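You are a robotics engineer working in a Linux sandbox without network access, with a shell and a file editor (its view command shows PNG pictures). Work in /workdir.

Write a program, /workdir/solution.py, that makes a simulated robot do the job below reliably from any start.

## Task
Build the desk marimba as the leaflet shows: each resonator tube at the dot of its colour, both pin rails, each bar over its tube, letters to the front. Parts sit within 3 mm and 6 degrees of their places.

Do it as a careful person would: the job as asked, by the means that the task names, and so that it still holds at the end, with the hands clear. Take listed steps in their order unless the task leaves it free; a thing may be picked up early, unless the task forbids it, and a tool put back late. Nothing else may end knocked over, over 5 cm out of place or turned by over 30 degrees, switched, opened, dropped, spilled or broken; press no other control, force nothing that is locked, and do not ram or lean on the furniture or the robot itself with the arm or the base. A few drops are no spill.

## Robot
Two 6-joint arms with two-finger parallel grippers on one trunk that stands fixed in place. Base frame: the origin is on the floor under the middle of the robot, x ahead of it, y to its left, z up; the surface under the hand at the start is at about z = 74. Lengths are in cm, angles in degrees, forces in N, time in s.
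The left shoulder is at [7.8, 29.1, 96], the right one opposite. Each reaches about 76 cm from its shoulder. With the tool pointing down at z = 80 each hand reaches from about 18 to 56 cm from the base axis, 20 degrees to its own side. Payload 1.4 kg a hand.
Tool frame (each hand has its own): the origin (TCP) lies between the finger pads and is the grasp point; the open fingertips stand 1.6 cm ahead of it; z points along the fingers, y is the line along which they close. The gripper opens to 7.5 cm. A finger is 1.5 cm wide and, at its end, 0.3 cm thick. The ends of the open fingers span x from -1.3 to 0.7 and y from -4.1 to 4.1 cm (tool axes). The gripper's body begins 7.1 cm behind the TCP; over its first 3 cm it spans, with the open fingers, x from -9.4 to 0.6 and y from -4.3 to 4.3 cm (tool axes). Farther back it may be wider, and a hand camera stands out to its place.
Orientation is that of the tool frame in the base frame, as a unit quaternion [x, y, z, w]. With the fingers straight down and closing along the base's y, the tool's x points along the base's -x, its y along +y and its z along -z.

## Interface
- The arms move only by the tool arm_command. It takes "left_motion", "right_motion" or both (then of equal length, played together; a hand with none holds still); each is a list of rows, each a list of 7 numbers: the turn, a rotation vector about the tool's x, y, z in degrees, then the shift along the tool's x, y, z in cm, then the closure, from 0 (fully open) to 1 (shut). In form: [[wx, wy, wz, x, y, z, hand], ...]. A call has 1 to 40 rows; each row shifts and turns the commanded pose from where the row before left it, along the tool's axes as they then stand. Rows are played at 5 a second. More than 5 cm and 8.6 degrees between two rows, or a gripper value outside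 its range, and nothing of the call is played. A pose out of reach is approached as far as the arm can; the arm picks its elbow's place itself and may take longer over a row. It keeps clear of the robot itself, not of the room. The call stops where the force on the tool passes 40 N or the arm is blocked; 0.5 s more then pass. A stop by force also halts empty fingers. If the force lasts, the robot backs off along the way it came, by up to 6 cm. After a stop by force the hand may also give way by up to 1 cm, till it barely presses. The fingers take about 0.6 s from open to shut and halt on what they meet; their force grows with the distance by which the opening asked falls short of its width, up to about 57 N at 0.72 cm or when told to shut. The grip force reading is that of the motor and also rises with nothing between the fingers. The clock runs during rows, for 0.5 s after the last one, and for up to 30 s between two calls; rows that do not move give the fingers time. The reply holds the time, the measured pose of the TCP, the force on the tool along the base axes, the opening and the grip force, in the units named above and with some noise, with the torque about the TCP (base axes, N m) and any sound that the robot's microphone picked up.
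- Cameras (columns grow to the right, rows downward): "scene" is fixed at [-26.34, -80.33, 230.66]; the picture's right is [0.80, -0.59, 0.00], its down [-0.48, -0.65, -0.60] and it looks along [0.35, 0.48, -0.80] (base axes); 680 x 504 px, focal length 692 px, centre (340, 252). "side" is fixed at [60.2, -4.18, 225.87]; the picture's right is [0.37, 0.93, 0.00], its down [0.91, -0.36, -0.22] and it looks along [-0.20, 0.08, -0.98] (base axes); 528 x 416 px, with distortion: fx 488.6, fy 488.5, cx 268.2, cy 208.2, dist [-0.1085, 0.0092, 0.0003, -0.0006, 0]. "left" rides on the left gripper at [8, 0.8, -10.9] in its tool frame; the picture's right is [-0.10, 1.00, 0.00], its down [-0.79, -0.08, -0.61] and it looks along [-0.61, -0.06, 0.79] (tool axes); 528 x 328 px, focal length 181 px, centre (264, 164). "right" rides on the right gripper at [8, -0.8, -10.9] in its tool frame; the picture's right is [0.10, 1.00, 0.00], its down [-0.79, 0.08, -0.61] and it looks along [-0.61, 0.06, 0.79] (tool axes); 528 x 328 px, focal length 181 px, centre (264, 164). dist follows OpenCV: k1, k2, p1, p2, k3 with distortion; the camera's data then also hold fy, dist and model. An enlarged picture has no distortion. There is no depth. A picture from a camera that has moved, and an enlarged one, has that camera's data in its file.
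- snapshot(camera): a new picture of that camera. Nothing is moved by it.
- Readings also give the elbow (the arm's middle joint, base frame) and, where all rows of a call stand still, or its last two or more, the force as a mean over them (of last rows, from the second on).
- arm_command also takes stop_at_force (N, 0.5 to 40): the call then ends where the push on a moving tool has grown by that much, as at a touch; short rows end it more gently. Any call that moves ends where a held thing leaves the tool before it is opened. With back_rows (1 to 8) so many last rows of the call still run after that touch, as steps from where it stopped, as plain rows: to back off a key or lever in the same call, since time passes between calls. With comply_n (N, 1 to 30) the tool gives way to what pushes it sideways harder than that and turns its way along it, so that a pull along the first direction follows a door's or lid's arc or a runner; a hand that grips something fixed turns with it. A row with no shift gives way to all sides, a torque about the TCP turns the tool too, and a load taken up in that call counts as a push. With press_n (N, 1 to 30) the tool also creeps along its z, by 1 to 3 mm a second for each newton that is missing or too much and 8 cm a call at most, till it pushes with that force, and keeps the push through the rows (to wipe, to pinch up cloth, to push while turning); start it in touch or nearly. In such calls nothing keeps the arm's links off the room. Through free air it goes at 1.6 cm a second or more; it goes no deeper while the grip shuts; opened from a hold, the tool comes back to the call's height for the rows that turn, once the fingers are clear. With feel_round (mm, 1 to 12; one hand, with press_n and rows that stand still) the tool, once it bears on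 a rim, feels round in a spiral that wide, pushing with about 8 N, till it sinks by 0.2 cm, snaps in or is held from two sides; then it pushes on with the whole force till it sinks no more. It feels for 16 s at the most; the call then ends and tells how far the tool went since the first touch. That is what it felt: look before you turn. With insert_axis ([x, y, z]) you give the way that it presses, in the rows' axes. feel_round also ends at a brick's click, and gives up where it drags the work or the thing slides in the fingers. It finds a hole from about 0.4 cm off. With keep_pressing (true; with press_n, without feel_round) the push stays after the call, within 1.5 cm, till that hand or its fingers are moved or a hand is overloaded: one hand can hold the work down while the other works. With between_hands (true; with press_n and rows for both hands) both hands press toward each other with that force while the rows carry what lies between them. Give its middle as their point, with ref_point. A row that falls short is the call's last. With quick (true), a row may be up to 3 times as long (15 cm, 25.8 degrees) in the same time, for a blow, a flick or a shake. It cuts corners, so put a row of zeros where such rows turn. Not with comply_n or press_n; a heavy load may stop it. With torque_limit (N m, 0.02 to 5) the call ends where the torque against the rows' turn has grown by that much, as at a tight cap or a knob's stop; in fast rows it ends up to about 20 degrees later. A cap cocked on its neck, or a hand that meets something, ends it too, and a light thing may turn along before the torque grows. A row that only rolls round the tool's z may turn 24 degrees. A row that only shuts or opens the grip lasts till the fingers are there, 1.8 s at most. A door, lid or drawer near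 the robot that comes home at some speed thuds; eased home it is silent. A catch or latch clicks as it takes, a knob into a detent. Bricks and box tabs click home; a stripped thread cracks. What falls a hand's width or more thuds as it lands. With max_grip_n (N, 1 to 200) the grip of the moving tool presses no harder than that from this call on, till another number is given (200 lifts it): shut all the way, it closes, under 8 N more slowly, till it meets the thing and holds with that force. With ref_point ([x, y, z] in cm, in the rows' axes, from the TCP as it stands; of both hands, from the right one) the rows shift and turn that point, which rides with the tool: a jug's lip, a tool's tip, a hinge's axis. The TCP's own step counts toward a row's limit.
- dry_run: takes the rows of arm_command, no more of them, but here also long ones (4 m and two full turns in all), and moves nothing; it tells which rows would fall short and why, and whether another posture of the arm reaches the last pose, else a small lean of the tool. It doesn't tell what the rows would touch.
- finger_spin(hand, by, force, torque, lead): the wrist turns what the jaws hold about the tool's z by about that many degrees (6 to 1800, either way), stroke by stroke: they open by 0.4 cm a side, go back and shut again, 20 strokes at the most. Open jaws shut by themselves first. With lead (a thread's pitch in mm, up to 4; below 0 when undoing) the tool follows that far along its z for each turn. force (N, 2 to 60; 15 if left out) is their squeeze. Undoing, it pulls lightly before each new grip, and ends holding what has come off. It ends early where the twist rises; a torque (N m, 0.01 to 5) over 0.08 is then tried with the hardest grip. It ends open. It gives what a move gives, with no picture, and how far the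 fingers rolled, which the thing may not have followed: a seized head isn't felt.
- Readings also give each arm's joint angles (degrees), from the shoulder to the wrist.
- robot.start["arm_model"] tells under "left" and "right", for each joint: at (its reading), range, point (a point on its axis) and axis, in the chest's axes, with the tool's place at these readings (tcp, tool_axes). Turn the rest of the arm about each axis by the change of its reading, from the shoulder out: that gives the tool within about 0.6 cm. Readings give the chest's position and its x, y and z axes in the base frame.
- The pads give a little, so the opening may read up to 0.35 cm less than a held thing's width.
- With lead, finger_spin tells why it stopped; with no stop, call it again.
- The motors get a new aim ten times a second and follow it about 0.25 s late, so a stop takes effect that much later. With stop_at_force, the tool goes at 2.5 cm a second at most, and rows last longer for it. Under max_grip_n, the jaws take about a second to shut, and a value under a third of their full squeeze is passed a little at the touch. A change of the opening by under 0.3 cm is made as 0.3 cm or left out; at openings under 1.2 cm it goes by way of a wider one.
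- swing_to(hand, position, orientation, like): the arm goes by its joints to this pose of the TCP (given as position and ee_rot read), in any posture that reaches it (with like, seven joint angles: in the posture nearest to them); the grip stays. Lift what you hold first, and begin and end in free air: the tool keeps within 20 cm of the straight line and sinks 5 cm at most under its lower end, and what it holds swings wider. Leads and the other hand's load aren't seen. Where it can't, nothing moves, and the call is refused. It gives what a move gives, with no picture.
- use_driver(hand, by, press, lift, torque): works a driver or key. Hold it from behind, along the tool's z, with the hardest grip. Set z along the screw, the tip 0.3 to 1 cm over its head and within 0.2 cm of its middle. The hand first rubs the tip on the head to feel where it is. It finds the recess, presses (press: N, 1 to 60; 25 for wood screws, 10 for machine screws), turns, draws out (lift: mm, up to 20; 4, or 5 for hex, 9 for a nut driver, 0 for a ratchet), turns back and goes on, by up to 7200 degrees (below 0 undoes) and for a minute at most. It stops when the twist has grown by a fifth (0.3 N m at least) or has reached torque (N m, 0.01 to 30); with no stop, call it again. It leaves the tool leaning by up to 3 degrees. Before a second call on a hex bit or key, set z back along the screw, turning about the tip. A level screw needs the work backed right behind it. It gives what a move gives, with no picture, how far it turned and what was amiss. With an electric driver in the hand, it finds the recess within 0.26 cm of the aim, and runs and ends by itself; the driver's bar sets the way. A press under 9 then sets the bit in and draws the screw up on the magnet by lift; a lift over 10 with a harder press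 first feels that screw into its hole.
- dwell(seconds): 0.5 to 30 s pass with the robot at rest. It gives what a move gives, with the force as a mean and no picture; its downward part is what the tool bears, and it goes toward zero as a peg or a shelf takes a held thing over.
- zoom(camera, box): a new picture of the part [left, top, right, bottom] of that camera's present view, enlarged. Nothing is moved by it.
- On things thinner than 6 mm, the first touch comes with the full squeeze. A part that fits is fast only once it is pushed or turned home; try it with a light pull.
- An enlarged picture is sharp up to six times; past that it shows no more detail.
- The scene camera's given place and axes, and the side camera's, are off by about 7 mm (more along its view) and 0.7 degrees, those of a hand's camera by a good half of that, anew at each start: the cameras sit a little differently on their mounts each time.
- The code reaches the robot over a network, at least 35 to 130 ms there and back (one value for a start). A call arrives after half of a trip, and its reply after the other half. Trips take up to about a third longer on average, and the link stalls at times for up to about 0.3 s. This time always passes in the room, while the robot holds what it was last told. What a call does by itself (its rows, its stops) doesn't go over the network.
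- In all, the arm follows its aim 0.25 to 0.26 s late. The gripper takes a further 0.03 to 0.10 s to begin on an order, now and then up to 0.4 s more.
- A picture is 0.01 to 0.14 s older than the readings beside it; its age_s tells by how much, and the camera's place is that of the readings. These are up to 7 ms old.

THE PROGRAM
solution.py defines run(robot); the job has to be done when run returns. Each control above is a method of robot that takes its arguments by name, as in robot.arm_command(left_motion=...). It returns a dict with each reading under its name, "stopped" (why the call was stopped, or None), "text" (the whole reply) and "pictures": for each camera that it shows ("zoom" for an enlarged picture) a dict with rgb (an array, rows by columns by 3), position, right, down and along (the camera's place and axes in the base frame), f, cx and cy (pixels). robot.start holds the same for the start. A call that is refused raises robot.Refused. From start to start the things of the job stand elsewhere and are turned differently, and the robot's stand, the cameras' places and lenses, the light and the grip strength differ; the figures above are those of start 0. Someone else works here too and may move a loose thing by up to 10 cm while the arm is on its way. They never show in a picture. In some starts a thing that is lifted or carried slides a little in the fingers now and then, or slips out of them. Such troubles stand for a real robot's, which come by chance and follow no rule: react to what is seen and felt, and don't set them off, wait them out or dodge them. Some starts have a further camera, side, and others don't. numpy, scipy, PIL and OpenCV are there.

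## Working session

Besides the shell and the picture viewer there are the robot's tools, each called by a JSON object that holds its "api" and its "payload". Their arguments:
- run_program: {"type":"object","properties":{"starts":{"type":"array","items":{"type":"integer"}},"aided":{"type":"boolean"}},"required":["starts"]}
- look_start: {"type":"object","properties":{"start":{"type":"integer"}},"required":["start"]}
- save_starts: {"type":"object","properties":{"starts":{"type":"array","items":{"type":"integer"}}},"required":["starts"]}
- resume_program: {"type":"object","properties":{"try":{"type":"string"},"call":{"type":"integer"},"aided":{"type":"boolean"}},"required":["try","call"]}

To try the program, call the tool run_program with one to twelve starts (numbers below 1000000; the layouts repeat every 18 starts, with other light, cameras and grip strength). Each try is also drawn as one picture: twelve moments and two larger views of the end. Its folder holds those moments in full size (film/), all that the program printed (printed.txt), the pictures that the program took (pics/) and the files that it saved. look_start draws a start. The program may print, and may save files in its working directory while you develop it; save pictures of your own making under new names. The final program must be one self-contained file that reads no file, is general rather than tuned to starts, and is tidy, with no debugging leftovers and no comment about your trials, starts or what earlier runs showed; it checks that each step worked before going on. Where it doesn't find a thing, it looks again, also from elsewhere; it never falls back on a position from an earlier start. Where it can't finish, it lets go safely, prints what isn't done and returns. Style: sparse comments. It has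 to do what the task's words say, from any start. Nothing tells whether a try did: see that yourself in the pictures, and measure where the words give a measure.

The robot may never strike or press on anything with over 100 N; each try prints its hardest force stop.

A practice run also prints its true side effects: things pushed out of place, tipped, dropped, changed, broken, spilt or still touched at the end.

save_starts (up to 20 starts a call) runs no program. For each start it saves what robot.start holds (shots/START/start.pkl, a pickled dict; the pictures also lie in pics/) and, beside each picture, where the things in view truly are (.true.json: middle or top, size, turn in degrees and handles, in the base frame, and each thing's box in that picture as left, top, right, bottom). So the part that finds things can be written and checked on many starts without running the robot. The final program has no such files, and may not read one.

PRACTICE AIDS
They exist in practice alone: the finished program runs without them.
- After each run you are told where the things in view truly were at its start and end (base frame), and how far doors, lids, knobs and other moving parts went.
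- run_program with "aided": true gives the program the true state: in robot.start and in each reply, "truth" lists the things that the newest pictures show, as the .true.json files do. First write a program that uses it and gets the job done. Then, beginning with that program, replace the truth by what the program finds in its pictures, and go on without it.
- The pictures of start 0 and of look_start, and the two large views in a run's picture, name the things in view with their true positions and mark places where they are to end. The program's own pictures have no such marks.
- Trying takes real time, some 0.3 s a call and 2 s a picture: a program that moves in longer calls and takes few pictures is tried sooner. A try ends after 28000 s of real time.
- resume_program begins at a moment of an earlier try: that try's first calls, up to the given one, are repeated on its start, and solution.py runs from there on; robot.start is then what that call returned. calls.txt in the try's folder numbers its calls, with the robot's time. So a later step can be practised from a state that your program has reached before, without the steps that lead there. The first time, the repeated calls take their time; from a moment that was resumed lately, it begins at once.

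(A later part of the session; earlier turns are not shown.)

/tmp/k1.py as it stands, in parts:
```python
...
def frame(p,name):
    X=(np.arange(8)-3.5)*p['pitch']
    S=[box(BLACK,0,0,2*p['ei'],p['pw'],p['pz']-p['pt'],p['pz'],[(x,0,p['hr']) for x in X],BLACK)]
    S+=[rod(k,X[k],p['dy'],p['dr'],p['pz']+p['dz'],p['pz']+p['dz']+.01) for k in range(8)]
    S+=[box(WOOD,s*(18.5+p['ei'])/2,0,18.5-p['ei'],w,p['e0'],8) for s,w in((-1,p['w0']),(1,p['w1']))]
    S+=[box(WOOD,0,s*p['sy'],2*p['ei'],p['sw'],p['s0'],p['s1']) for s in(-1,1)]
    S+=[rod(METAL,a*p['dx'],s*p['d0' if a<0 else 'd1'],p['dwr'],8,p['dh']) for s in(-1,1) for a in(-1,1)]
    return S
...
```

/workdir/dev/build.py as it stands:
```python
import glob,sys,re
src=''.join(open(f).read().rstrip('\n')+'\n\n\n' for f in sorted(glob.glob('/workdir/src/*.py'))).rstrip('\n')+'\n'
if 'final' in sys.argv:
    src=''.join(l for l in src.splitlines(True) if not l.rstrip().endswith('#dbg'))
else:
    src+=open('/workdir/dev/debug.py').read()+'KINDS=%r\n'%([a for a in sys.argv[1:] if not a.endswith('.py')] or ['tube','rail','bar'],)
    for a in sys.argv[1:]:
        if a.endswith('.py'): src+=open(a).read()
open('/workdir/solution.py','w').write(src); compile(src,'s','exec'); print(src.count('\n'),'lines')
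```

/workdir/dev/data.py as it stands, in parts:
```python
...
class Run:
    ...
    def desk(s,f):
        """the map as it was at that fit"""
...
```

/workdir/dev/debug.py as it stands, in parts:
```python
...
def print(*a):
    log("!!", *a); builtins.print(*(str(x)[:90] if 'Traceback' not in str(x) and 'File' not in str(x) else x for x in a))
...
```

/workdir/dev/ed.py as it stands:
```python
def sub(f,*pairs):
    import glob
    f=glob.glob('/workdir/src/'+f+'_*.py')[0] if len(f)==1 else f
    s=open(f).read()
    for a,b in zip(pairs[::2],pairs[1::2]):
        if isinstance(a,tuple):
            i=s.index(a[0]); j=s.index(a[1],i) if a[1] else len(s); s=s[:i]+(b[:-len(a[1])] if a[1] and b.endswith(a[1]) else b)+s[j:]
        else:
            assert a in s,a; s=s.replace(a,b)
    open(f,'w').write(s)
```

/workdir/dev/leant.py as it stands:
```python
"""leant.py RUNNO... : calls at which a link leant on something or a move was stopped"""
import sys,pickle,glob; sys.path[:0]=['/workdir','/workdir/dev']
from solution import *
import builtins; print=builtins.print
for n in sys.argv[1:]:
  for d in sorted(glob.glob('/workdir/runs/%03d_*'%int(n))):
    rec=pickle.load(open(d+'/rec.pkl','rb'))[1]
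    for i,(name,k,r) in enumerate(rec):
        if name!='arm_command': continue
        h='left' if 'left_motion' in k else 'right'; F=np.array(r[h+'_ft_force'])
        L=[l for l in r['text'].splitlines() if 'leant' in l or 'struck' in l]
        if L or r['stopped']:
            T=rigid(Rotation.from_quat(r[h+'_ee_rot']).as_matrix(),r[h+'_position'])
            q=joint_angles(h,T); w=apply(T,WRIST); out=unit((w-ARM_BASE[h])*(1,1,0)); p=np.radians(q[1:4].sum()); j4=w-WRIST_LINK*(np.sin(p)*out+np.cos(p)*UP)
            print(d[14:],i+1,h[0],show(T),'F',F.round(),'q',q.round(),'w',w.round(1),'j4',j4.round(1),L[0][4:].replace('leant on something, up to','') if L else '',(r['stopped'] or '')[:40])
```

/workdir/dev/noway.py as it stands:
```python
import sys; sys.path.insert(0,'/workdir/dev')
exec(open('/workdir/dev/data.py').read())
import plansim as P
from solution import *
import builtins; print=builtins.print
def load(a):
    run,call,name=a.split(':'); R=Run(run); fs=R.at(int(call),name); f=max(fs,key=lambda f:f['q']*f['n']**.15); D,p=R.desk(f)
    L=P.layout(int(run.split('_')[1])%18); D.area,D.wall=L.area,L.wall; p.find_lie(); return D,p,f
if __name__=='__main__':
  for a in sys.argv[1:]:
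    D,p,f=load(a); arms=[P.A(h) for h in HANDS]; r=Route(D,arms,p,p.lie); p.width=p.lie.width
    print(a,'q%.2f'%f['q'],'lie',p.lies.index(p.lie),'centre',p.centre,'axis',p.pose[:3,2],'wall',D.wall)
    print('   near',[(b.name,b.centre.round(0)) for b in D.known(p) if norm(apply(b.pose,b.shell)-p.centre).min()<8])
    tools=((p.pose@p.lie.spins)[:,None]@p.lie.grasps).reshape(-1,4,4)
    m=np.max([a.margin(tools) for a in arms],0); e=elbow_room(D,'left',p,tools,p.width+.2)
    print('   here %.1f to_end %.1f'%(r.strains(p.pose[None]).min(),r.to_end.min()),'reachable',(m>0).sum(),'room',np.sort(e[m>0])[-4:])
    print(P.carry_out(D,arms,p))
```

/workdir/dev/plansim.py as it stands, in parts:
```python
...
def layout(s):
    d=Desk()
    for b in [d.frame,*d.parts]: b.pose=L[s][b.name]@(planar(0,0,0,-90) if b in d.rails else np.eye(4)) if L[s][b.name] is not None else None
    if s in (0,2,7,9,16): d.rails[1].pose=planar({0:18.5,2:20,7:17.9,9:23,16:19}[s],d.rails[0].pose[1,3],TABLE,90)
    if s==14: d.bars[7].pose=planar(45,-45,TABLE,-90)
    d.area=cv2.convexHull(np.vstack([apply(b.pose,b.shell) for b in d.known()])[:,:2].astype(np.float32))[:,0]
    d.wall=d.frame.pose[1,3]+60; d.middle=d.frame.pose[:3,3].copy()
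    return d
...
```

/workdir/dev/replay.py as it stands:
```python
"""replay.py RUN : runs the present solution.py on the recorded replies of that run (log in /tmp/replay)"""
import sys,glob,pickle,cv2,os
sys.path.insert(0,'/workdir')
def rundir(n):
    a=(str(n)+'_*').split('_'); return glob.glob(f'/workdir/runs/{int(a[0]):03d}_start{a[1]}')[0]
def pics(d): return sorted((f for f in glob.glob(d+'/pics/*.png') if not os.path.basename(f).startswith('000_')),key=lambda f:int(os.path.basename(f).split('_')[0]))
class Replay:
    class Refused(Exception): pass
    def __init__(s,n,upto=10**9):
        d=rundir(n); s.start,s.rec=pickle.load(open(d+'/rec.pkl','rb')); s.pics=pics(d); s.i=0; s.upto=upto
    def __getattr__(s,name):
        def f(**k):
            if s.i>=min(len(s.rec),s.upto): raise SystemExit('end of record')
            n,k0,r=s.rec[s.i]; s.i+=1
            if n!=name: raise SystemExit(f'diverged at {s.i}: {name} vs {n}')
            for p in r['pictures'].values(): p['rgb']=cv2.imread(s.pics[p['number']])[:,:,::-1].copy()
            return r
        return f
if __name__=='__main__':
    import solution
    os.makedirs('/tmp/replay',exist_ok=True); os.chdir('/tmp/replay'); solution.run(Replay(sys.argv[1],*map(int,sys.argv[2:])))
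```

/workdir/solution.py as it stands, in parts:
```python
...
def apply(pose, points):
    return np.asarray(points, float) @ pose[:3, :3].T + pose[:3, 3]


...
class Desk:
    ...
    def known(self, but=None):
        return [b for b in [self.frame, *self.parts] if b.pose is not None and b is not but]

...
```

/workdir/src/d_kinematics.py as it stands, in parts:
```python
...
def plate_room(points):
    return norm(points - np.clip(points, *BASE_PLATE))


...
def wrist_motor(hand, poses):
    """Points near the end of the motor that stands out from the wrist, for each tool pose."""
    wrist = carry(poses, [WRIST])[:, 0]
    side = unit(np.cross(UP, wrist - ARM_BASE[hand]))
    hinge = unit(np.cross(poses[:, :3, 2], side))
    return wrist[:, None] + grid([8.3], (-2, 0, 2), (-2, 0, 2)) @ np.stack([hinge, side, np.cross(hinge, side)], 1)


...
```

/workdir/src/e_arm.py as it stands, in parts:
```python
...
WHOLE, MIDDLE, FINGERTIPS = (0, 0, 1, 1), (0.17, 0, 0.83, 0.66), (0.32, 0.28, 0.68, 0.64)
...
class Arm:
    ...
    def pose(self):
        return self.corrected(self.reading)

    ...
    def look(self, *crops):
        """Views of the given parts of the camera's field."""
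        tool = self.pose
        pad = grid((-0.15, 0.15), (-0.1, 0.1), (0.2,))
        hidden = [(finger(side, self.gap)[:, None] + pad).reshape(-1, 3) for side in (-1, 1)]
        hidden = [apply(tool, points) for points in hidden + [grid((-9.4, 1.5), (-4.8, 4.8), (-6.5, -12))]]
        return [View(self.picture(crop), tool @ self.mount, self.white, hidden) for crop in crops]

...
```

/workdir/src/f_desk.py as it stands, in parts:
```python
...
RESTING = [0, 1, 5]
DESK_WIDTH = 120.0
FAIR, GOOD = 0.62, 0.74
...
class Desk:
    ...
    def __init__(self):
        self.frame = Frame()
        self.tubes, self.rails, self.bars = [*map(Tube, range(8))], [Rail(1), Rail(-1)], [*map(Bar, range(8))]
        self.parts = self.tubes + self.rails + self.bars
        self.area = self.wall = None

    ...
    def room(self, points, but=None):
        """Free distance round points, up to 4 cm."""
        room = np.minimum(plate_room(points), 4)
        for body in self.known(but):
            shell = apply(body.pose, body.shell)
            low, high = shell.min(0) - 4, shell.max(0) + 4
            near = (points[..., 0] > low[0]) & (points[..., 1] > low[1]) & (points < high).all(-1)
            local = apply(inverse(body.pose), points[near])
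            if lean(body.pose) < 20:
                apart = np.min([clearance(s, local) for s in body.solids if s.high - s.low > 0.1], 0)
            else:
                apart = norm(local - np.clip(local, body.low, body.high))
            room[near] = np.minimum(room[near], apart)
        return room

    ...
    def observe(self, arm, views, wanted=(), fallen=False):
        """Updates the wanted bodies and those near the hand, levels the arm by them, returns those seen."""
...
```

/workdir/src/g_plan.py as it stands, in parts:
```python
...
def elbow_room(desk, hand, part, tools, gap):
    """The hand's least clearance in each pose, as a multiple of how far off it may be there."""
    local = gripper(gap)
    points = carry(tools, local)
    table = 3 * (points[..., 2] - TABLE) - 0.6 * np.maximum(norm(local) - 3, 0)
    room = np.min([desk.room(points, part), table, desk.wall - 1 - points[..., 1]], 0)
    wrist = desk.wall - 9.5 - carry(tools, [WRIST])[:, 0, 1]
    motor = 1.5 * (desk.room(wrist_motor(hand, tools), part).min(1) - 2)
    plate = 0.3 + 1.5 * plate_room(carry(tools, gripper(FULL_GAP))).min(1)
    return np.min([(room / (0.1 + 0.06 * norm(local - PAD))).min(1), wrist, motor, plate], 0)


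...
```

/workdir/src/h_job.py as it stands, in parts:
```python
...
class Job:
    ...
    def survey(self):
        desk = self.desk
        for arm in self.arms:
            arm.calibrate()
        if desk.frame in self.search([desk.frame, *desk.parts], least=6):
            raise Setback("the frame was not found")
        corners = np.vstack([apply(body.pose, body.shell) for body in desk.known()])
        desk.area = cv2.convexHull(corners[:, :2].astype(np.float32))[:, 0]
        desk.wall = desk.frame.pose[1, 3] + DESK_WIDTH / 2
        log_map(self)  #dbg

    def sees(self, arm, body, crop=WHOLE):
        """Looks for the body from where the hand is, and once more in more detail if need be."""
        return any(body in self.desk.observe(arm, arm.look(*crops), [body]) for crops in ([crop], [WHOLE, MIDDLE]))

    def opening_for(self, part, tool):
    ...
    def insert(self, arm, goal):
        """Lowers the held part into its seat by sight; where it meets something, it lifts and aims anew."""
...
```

```bash
cd /workdir; python3 dev/leant.py 21 | grep -v "the held" | sed -E 's/ +/ /g' | cut -c1-200; echo; dev/lg 21_0 30 75 170 '!!|plan|pick|at |TEXT|travel' | sed -n '/plan/,$p' | head -14; echo; dev/lg 21_3 40 130 170 '!!|plan|TEXT|travel' | sed -n '/DROP/,$p' | head -16; echo; dev/lg 21_7 0 2000 190 '!!|plan|observe|TEXT' | sed -n '/DROP pink/,$p' | head -22
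```

```text
021_start3 83 l (21.6 56.2 88.8 y129 t-19 r4) F [ 1. 3. -0.] q [ 73. 27. 98. 69. -13. -55.] w [ 16.4 64.2 103.1] j4 [ 16.9 65.9 110.3] left forearm 42 N stopped in row 19 (left hand): the arm w

51 plan red tube 0 left (18.2 45.9 81.5 y97 t20 r-0) makeshift 0 totals [2.4]
52 travel right (26.0 -38.0 98.0 y-0 t-0 r0) off [.45 .5 -.16] [-17. -2. 109. 73. . -16.]
53 travel left (18.2 45.9 89.5 y97 t20 r-0) off [-.13 -.03 .15] [49. -20. 140. 46. 14. -45.]
54 pick 4.0 off [-.51 .1 -6.64] [-1.18 -.36 -.59] change [-.14 .62 .05] [.01 . .04]
56 pick 1.7 off [-.06 -.22 -2.28] [-.43 -.38 .44] change [-.05 .72 .02] [.03 . .07]
58 pick 1.7 off [.14 -.19 .21] [-.35 -.56 .21] change [.12 .66 -.04] [.04 . .1]
59 TEXT left hand out of reach, approached as far as the arm can: row 2 (row 2: the arm would meet the robot's body; short by .5 cm and .0 degrees)
60 TEXT left hand out of reach, approached as far as the arm can: row 1 (row 1: the arm would meet the robot's body; short by .6 cm and .0 degrees)
60 at [.02 -.07 -1.25] [.1 .9 2.]
60 !! red tube: the fingers did not get round the red tube
61 travel left (17.5 45.8 88.9 y97 t20 r-0) off [.14 .3 -.1] [49. -19. 142. 43. 17. -46.]
62 travel left (24.0 36.0 95.0 y-0 t-12 r0) off [.01 -.04 .01] [13. 3. 113. 76. 3. 12.]
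66 plan red tube 0 left (18.4 46.0 81.6 y41 t-10 r0) makeshift 0 totals [3.43]
67 travel left (18.4 46.0 89.6 y41 t-10 r0) off [-.15 -.05 .14] [48. 9. 119. 64. 3. 8.]

62 !! DROP red tube 8 31
63 TEXT heard: thud
63 !! red tube: the red tube slipped out
65 travel left (49.4 30.4 94.6 y-58 t10 r-1) off [.21 -.02 .17] [-1. 45. 49. 85. -8. 56.]
66 travel left (43.1 15.5 99.0 y2 t16 r0) off [-.18 . -.23] [-22. 30. 64. 77. 6. -22.]
71 travel left (41.0 37.0 97.0 y-0 t8 r0) off [-.01 .09 .37] [10. 25. 76. 76. 1. 9.]
75 travel left (48.0 30.0 94.0 y-15 t15 r0) off [-.14 -.26 .18] [-1. 35. 67. 69. -3. 14.]
79 travel left (36.0 30.0 96.0 y50 t10 r0) off [.36 .11 -.38] [2. 11. 97. 69. 8. -46.]
82 plan red tube 1 left (21.8 56.9 76.9 y131 t-20 r0) makeshift 0 totals [4.96 16.04]
83 TEXT the left forearm leant on something, up to 42 N
83 TEXT stopped in row 19 (left hand): the arm was blocked; the commanded pose is now the measured one
83 !! red tube: the left arm was stopped: stopped in row 19 (left hand): the arm was blocked; the commanded pose is now the measured one
84 travel left (21.6 56.2 89.5 y129 t-18 r0) off [.01 .11 -.04] [73. 27. 98. 68. -13. -55.]
85 travel left (26.0 38.0 98.0 y-0 t-0 r0) off [.06 -.03 -.24] [17. 2. 106. 78. 1. 17.]
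88 plan red tube 1 left (22.2 55.8 76.9 y-50 t20 r0) makeshift 0 totals [6.56 16.46]
89 travel left (22.2 55.8 88.9 y-50 t20 r0) off [-.22 .19 .33] [60. 17. 106. 69. -17. 111.]

474 !! DROP pink tube 13 21
475 !! pink tube: the pink tube slipped out
486 observe right level [.13 .02 .04] | frame .81/1490 [.1 -.33 -.05] | rear rail .89/992 [-.33 .2 .06] | front rail .81/1397 [-.59 -.53 .16] | teal bar .83/168 [.19 -1.05 -.35] | red bar .9
486 plan pink tube 0 right (34.4 -19.3 78.1 y-87 t6 r-2) makeshift 0 totals [5.6]
488 observe right level [.04 -.64 .1] | teal bar .86/89 [.27 -.19 -.] | red bar .82/54 [.66 -.46 -.09] | green bar 1.00/49 [.52 -.6 .04]
490 observe right level [.06 -.13 .] | pink tube .75/36 [-15.7 .16 .74] | teal bar .87/225 [.41 -.38 -.02] | red bar .92/141 [.8 -.39 -.11] | green bar .74/126 [1.41 -1.08 .26]
492 observe right level [.5 -.33 .06] | teal bar .97/71 [.19 -.17 .01] | red bar .89/54 [.2 -.39 -.1]
494 observe right level [.27 -.02 .03] | teal bar .97/180 [-.02 .02 .01] | red bar .95/128 [.02 -.09 -.02]
494 !! pink tube: the pink tube is not where it was
500 observe right level [.09 -.07 .02] | frame .80/793 [-. .01 -.05] | rear rail .80/597 [-.79 -.16 .45] | teal bar 1.00/366 [.17 -.67 -.08] | red bar 1.00/192 [-.01 -.18 -.01] | pink tube .
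500 plan pink tube 0 right (34.2 -19.2 78.3 y-96 t-2 r2) makeshift 0 totals [10.11]
502 observe right level [.25 .2 .14] | teal bar .93/85 [-.08 -.32 .01] | red bar .79/61 [.24 -.12 -.05]
504 observe right level [.4 -.07 .05] | pink tube .75/39 [-17.84 .54 .88] | teal bar .95/212 [-.17 -.4 -.02] | red bar .91/158 [.45 -.12 -.03] | green bar .82/48 [-.39 .06 .13]
506 observe right level [.07 -.13 -.08] | teal bar .77/82 [.16 -.07 -.01] | red bar .98/67 [-.05 -.1 -.02]
508 observe right level [-.02 .07 .02] | teal bar .78/208 [. -.02 .] | red bar .99/172 [-.14 -.04 -.02]
508 !! pink tube: the pink tube is not where it was
514 observe right level [-.03 .09 .01] | frame .79/796 [. .06 -.05] | rear rail .80/615 [-.73 . .39] | teal bar 1.00/367 [.27 -.62 -.09] | red bar .99/191 [.05 -.2 -.01] | pink tube .87/134 
514 plan pink tube 0 right (34.4 -19.2 78.1 y-85 t-8 r-2) makeshift 0 totals [11.43]
516 observe right level [.18 -.12 .07] | teal bar .93/75 [-.21 .1 .04] | red bar .77/36 [.34 -.36 -.16]
518 observe right level [.38 .05 .03] | teal bar .94/191 [-.47 -.36 .] | red bar .88/102 [-.09 -.18 -.08]
518 !! pink tube: the pink tube is not where it was
523 observe right level [-.22 .09 -.] | frame .82/1531 [.12 -.31 -.07] | rear rail .83/1020 [-.38 .13 .07] | front rail .79/1369 [-.65 -.66 .19] | teal bar .87/135 [.81 -1.13 -.2] | red bar 
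```

```bash
cd /workdir; dev/lg 21_7 486 2000 190 'plan' | cut -c1-70 | tr '\n' ';' | sed 's/plan pink tube//g; s/makeshift 0 totals//g'; python3 dev/ov.py 21_7 2 0.9 486:pink\ tube:0 488:pink\ tube:0 492:pink\ tube:0 494:pink\ tube:1
```

```text
486  0 right (34.4 -19.3 78.1 y-87 t6 r-2) makeshift 0 t;500  0 right (34.2 -19.2 78.3 y-96 t-2 r2) makeshift 0 t;514  0 right (34.4 -19.2 78.1 y-85 t-8 r-2) makeshift 0 ;523  0 right (34.4 -19.4 77.9 y-94 t7 r-1) makeshift 0 t;544  0 right (36.0 -20.6 78.3 y-89 t-3 r-2) makeshift 0 ;552  0 right (34.4 -21.0 77.4 y68 t27 r0) makeshift 0 to;554  0 right (34.7 -18.3 77.5 y-97 t-0 r0) makeshift 0 t;572  0 right (34.3 -18.4 77.5 y-92 t-0 r0) makeshift 0 t;581  0 right (35.5 -20.5 78.7 y90 t17 r1) makeshift 0 to;583  0 right (34.1 -19.0 78.6 y-90 t9 r0) makeshift 0 to;601  0 right (35.8 -19.6 78.6 y-90 t-2 r-1) makeshift 0 ;619  0 right (36.4 -20.3 77.5 y-93 t-20 r0) makeshift 0 ;640  0 right (34.4 -18.5 77.5 y-93 t-0 r0) makeshift 0 t;653  0 right (35.4 -20.1 78.6 y-98 t-8 r-0) makeshift 0 ;657  0 right (34.4 -20.7 77.4 y72 t34 r0) makeshift 0 to;659  0 right (34.6 -18.2 77.5 y-93 t-0 r0) makeshift 0 t;673  0 right (35.9 -19.2 78.2 y-93 t2 r-1) makeshift 0 t;677  0 right (34.5 -20.5 77.5 y72 t20 r0) makeshift 0 to;679  0 right (34.4 -18.7 77.5 y-88 t-20 r0) makeshift 0 ;713  0 right (34.4 -19.2 78.1 y-88 t-8 r-2) makeshift 0 ;728  0 right (34.3 -19.4 78.0 y-85 t5 r-3) makeshift 0 t;732  0 right (34.9 -21.0 77.4 y100 t34 r0) makeshift 0 t;734  0 right (33.9 -18.8 77.5 y-95 t-20 r0) makeshift 0 ;
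```

View /tmp/a.png

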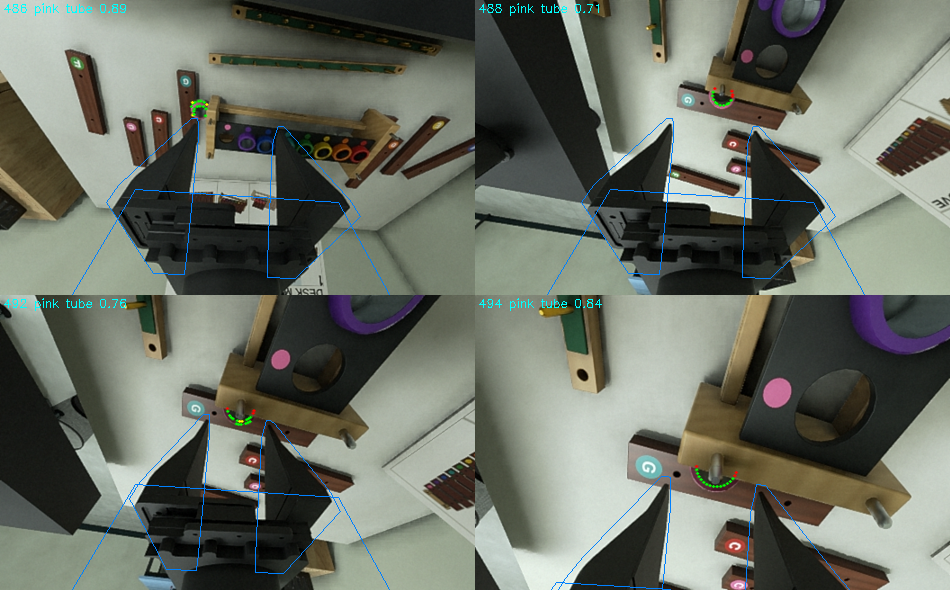

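```bash
cd /workdir; python3 - <<'EOF'
import sys; sys.path.insert(0,'dev')
from ed import sub
sub('g',('    room = np.min([desk.room(points, part), table','    plate = 0.3'),
'''    room = np.minimum(desk.room(points, part), table)
    motor = 1.5 * (desk.room(wrist_motor(hand, tools), part).min(1) - 2)
''','.min(1), wrist, motor, plate], 0)','.min(1), motor, plate], 0)')
sub('f','DESK_WIDTH = 120.0','DESK_WIDTH = 116.0','self.area = self.wall = None','self.area = self.middle = None',
'''        """Free distance round points, up to 4 cm."""
        room = np.minimum(plate_room(points), 4)
''','''        """Free distance round points, up to 4 cm; there may be a wall at either side of the desk."""
        room = np.minimum(plate_room(points), np.minimum(DESK_WIDTH / 2 - abs(points[..., 1] - self.middle), 4))
''')
sub('h','desk.wall = desk.frame.pose[1, 3] + DESK_WIDTH / 2','desk.middle = desk.frame.pose[1, 3]',
'''        return any(body in self.desk.observe(arm, arm.look(*crops), [body]) for crops in ([crop], [WHOLE, MIDDLE]))
''','''        looks = [crop], [WHOLE, MIDDLE, FINGERTIPS]
        return any(body in self.desk.observe(arm, arm.look(*crops), [body]) for crops in looks)
''')
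sub('dev/plansim.py','d.wall=d.frame.pose[1,3]+60; d.middle=d.frame.pose[:3,3].copy()','d.middle=d.frame.pose[1,3]')
EOF
grep -n "\.wall\|\.room(" src/*.py dev/noway.py | cut -c1-150; python3 dev/build.py; (python3 dev/plansim.py 12 0 1 2 3 4 5 6 7 8 & python3 dev/plansim.py 12 9 10 11 12 13 14 15 16 17; wait) | cut -c1-200 | tr '\n' ';'; echo; dev/lg 21_13 0 2000 150 '!!|plan|TEXT' | grep -B2 -A1 "not held\|missed\|DROP purple"; dev/lg 21_2 0 2000 150 '!!|plan|TEXT|grip|gap' | grep -B5 "not held"
```

```text
src/f_desk.py:121:        return min(shell[:, 2].min() - TABLE, self.room(shell, part).min()) < 2.5
src/f_desk.py:171:                near = (points[:, 2] < TABLE + PLATE_TOP + 0.4) | (self.room(points - 2 * UP, body) < 4)
src/g_plan.py:11:    room = np.minimum(desk.room(points, part), table)
src/g_plan.py:12:    motor = 1.5 * (desk.room(wrist_motor(hand, tools), part).min(1) - 2)
src/g_plan.py:24:    room = np.min([desk.room(points, part), (high + 3 - points[..., :2]).min(-1),
src/h_job.py:82:            if self.desk.room(apply(tool, gripper(part.width + extra)), part).min() > 0.4 * extra:
src/h_job.py:92:        while first and self.desk.room(apply(pose, arm.outside), part).min() < min(0.03 * first, 0.7):
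dev/noway.py:8:    L=P.layout(int(run.split('_')[1])%18); D.area,D.wall=L.area,L.wall; p.find_lie(); return D,p,f
dev/noway.py:12:    print(a,'q%.2f'%f['q'],'lie',p.lies.index(p.lie),'centre',p.centre,'axis',p.pose[:3,2],'wall',D.wall)
1731 lines
9 moves 20 10s ;10 moves 20 15s ;11 moves 19 5s ;0 moves 27 31s ;1 moves 19 6s ;12 moves 21 10s ;13 moves 19 3s ;2 moves 21 9s ;3 moves 20 10s ;14 moves 21 14s ;4 moves 19 4s ;5 moves 21 14s ;6 moves 22 12s ;7 moves 18 5s purB l[(38 23 76 y-1 t10 r-8) c3>(37 -9 85 y0 t10 r-8) c22];15 moves 26 43s ;8 moves 21 10s ;16 moves 21 10s ;17 moves 21 13s ;
63 !! red tube: the red tube slipped out
74 plan red tube 1 left (24.7 46.6 76.7 y-32 t34 r0) makeshift 0 totals [4.02 17.71]
85 !! red tube: the red tube is not held as it should be
100 plan red tube 1 left (25.7 -8.5 76.7 y-87 t34 r0) makeshift 0 totals [3.73 17.45]
--
267 plan yellow tube 1 right (25.4 -17.0 76.8 y89 t27 r0) makeshift 0 totals [3.9 16.6 21.32]
291 plan yellow tube 0 left (22.4 -16.9 79.9 y-37 t10 r0) makeshift 0 totals [1.33]
301 !! yellow tube: the fingers missed the yellow tube
308 plan yellow tube 0 left (23.9 -14.3 79.9 y-78 t10 r0) makeshift 0 totals [.78]
--
417 plan blue tube 0 right (31.4 -16.5 78.2 y17 t10 r0) makeshift 0 totals [.71]
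448 plan purple tube 0 left (21.5 38.1 77.7 y-15 t-10 r0) makeshift 0 totals [2.76]
459 !! DROP purple tube 17 28
460 TEXT heard: thud
63 !! red tube: the red tube slipped out
77 plan red tube 1 left (37.4 26.3 76.6 y26 t10 r0) makeshift 1 totals [inf 16.93]
85 gap 2.93 [.4 .5 .5]
87 grip .30/26 [.84 .43 .] [. -. .02]
88 grip .42/24 [5.04 -1.77 -.06] [-.04 -.21 -.17]
88 !! red tube: the red tube is not held as it should be
```

```bash
cd /workdir; python3 - <<'EOF'
import sys; sys.path[:0]=['/workdir','/workdir/dev']
from plansim import *
for s in range(18):
    d=layout(s); y=d.frame.pose[1,3]; lo,hi=d.area[:,1].min()-y,d.area[:,1].max()-y
    print(s,'%.0f: %.0f %.0f mid %.1f rails %.1f %.1f'%(y,lo,hi,(lo+hi)/2,*[r.pose[1,3]-y for r in d.rails]),end=' | ')
EOF
echo; dev/lg 21_13 74 86 150 'gap|grip|pick|at '; dev/lg 21_13 280 302 170 'gap|grip|pick|at |put|observe'
```

```text
0 10: -51 49 mid -0.9 rails -0.4 -0.4 | 1 5: -49 46 mid -1.7 rails -2.6 -0.3 | 2 -5: -53 49 mid -2.1 rails 0.6 0.6 | 3 16: -50 45 mid -2.3 rails -0.5 -4.2 | 4 9: -51 50 mid -0.6 rails 0.8 0.7 | 5 11: -52 49 mid -1.5 rails -4.2 -7.8 | 6 5: -48 50 mid 1.0 rails -1.9 -1.2 | 7 1: -48 51 mid 1.5 rails -2.3 -2.3 | 8 16: -51 47 mid -1.8 rails -2.4 -0.5 | 9 -2: -51 51 mid 0.3 rails 1.9 1.9 | 10 -0: -50 50 mid -0.0 rails 1.6 5.4 | 11 1: -50 51 mid 0.4 rails 3.1 3.3 | 12 -1: -48 47 mid -0.8 rails 6.9 2.2 | 13 10: -51 49 mid -0.7 rails 0.8 -2.5 | 14 9: -56 53 mid -1.3 rails -1.0 1.2 | 15 10: -52 50 mid -1.0 rails -3.0 -2.0 | 16 16: -51 51 mid 0.1 rails -1.4 -1.4 | 17 -5: -51 52 mid 0.2 rails -1.7 0.3 | 
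76 pick 4.0 off [.05 .38 -10.06] [-1.48 -1.01 2.13] change [.27 -.08 -.18] [.05 . .07]
78 pick 1.7 off [-.25 -.17 -2.35] [-.19 .6 -.51] change [.32 -.13 -.22] [-.11 . -.17]
80 pick 1.7 off [-.22 .09 .] [.28 .74 -.61] change [.32 -.11 -.22] [-.05 . -.08]
81 at [-.07 .06 -.04] [.1 .1 1.8]
82 gap 3.42 [.1 1.3 1.6]
84 grip .42/54 [-.71 .23 -.] [.01 -.27 .49]
85 grip .40/54 [-.71 .22 -.] [.01 -.28 .48]
280 observe right level [-.25 .35 -.19] | front rail .63/187 [-.23 -2.31 -.25] | frame .87/480 [-.03 -. .01] | rear rail .76/250 [-.14 .61 .12] | teal bar 1.00/60 [.28 -.
280 grip .86/49 [-.4 .01 -.] [.01 -.04 .01]
282 observe right level [.2 .51 -.14] | front rail .62/275 [.59 .54 .2] | blue tube .98/50 [-.52 -.39 -.3] | rear rail .84/239 [-.85 .51 .28] | frame .91/301 [-.29 -.24 -
282 grip .87/47 [-.07 -.02 .] [. -.01 -.02]
283 put (22.0 -17.4 74.1 y-150 t0 r8) [-.2 .3 .4]
286 observe right level [.08 -.33 .02] | yellow tube 1.00/29 [1.49 1.18 -.25] | front rail .68/271 [-.53 -1.46 .17] | rear rail .75/261 [-.25 .82 .2] | frame .89/405 [-.1
291 observe right level [.01 .06 .06] | blue tube .99/116 [-1.42 .03 -.43] | frame .87/334 [-.17 .43 .06] | pink tube 1.00/109 [-1.04 .07 .09] | red bar 1.00/350 [-.24 -.
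294 observe left level [.2 -.06 -.04] | yellow tube 1.00/44 [.33 .27 -.13] | blue tube .96/25 [-.28 .43 -.24] | frame .92/312 [-.3 .15 .02] | pink tube .83/35 [1.29 .14 -
294 pick 4.0 off [-.6 -2.01 -7.49] [.1 -.13 5.27] change [-.99 -1.86 .17] [.87 . 4.92]
296 observe left level [-.01 -.02 -.16] | yellow tube 1.00/53 [.08 .54 -.03] | pink tube .90/26 [.52 .33 -.] | pink bar .86/57 [.49 -.11 .06] | teal bar .92/48 [-.32 .2 .
296 pick 1.7 off [.33 -1.22 -2.41] [.23 -.88 .64] change [-1.05 -2. .19] [.87 . 4.93]
298 observe left level [-.09 .01 .14] | yellow tube 1.00/81 [-.06 .55 -.01] | pink tube 1.00/51 [.23 .14 .03] | blue tube 1.00/49 [-.68 .24 .07] | pink bar 1.00/72 [.19 .
298 pick 1.7 off [-.13 -.07 .15] [.31 -.38 .03] change [-1.03 -2.07 .18] [.88 . 5.]
300 at [-.09 .07 .04] [1.4 -4.4 -1.2]
301 gap .0 [.3 .2 -1.4]
```

```bash
cd /workdir; python3 - <<'EOF'
import cv2,numpy as np
ims=[]
for s in range(18):
    r=cv2.resize(cv2.imread(f'/workdir/shots/{s}/pics/000_scene.png'),(250,185),interpolation=cv2.INTER_AREA); cv2.putText(r,str(s),(3,14),0,.55,(0,0,255),2); ims.append(r)
cv2.imwrite('/tmp/a.png',np.vstack([np.hstack(ims[i:i+6]) for i in(0,6,12)]))
EOF
```

```text
(no output)
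```

View /tmp/a.png

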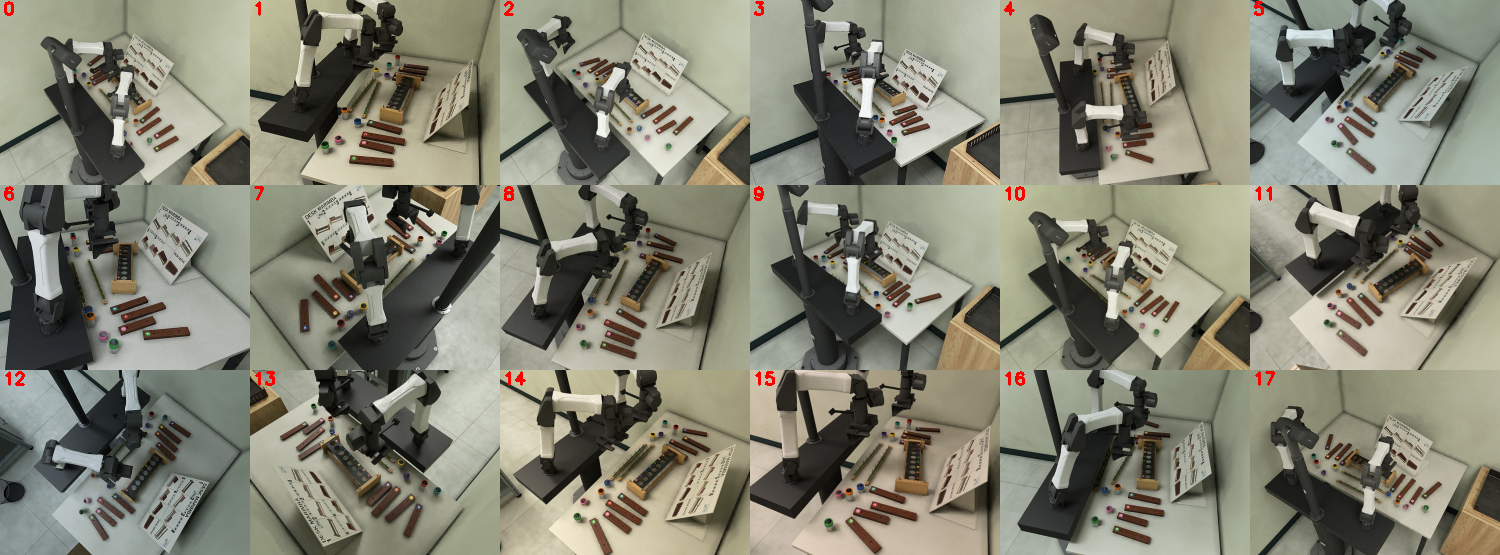

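```bash
cd /workdir; python3 - <<'EOF'
import sys; sys.path.insert(0,'dev')
from ed import sub
sub('f','DESK_WIDTH = 116.0','DESK_WIDTH = 117.0','self.area = self.middle = None','self.area = self.wall = None',
'''; there may be a wall at either side of the desk."""''','''."""''',
'np.minimum(DESK_WIDTH / 2 - abs(points[..., 1] - self.middle), 4)','np.minimum(self.wall - points[..., 1], 4)')
sub('h','        desk.middle = desk.frame.pose[1, 3]\n',
'''        sideways = corners[:, 1]
        middles = desk.frame.pose[1, 3], sideways.mean(), (sideways.min() + sideways.max()) / 2
        desk.wall = np.median(middles) + DESK_WIDTH / 2
''')
sub('dev/plansim.py','d.middle=d.frame.pose[1,3]','Y=np.vstack([apply(b.pose,b.shell) for b in d.known()])[:,1]; d.wall=np.median([d.frame.pose[1,3],Y.mean(),(Y.min()+Y.max())/2])+DESK_WIDTH/2')
EOF
python3 dev/build.py; (python3 dev/plansim.py 12 0 1 2 3 4 5 6 7 8 & python3 dev/plansim.py 12 9 10 11 12 13 14 15 16 17; wait) | cut -c1-200 | tr '\n' ';'; echo; python3 - <<'EOF'
import sys; sys.path[:0]=['/workdir','/workdir/dev']
from plansim import *
print(*['%.1f'%((d:=layout(s)).wall-d.frame.pose[1,3]) for s in range(18)])
EOF
cp -r src /tmp/src_021; python3 dev/build.py final; awk 'length>120{print FILENAME": "FNR": "length}' solution.py; python3 -m pyflakes solution.py 2>&1 | head; grep -n "log(\|show(\|KINDS\|GO_ON\|note_fit\|imwrite\|traceback" solution.py; grep -c "#" solution.py; cat dev/final.py
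```

```text
1733 lines
9 moves 20 11s ;10 moves 20 15s ;11 moves 19 6s ;0 moves 27 32s ;1 moves 19 6s ;12 moves 21 10s ;13 moves 19 4s ;2 moves 21 10s ;14 moves 20 10s ;3 moves 20 11s ;4 moves 19 5s ;5 moves 21 15s ;6 moves 22 13s ;7 moves 18 5s purB l[(38 23 76 y-1 t10 r-8) c3>(37 -9 85 y0 t10 r-8) c22];15 moves 26 45s ;8 moves 21 11s ;16 moves 21 11s ;17 moves 21 14s ;
58.1 57.8 57.8 57.1 58.4 57.0 58.5 58.5 57.5 58.8 58.5 58.5 58.5 57.9 57.7 57.5 58.5 58.5
1655 lines
python3.13: No module named pyflakes
354:    return (0.707 * (red - blue) + 0.408j * (2 * green - red - blue)) / total, np.log(total / 3)
590:            score += weight * np.log(np.where(view.free[cells], share[cells], 0.3).mean(1) + 0.05)
13
"""true offsets of the parts from their seats at the end of aided runs"""
import sys,pickle,glob; sys.path[:0]=['/workdir','/workdir/dev']
from solution import *
from drops import same
import builtins; print=builtins.print
D=Desk(); T=[];B=[];RL=[]
for d in sorted(glob.glob(f'/workdir/runs/{int(sys.argv[1]):03d}_start*')):
    st,rec=pickle.load(open(d+'/rec.pkl','rb')); last={}
    for _,_,r in rec:
        tr=r.get('truth') or []
        for t in tr:
            if 'frame' in t['name']: last['frame']=t
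            for p in D.tubes+D.bars:
                if same(p.name,t): last[p.name]=t
        rl=[t for t in tr if 'rail' in t['name']]
        if len(rl)==2: last['rails']=rl
    P=np.array([last[p.name]['centre'] for p in D.tubes+D.bars[:7]]); a=heading(np.polyfit(np.r_[STATIONS,STATIONS[:7]],P,1)[0])
    F=inverse(planar(*last['frame']['centre'][:2],TABLE,a)); o=apply(F,P)-[apply(p.seat,(p.low+p.high)/2) for p in D.tubes+D.bars[:7]]
    T+=list(o[:8]); B+=list(o[8:])
    print(d[-2:],'tube %.2f bar %.2f'%(norm(o[:8]).max(),norm(o[8:]).max()),'tilts',max(last[p.name]['tilt'] for p in D.tubes+D.bars[:7]))
for X in (T,B): X=np.array(X); print(X.mean(0),X.std(0),X.min(0),X.max(0))
```

```bash
cd /workdir; python3 dev/build.py; df -h /workdir | tail -1; du -sh runs
```

```text
1733 lines
/dev/vda        252G   11G   71G  13% /
8.3G	runs
```

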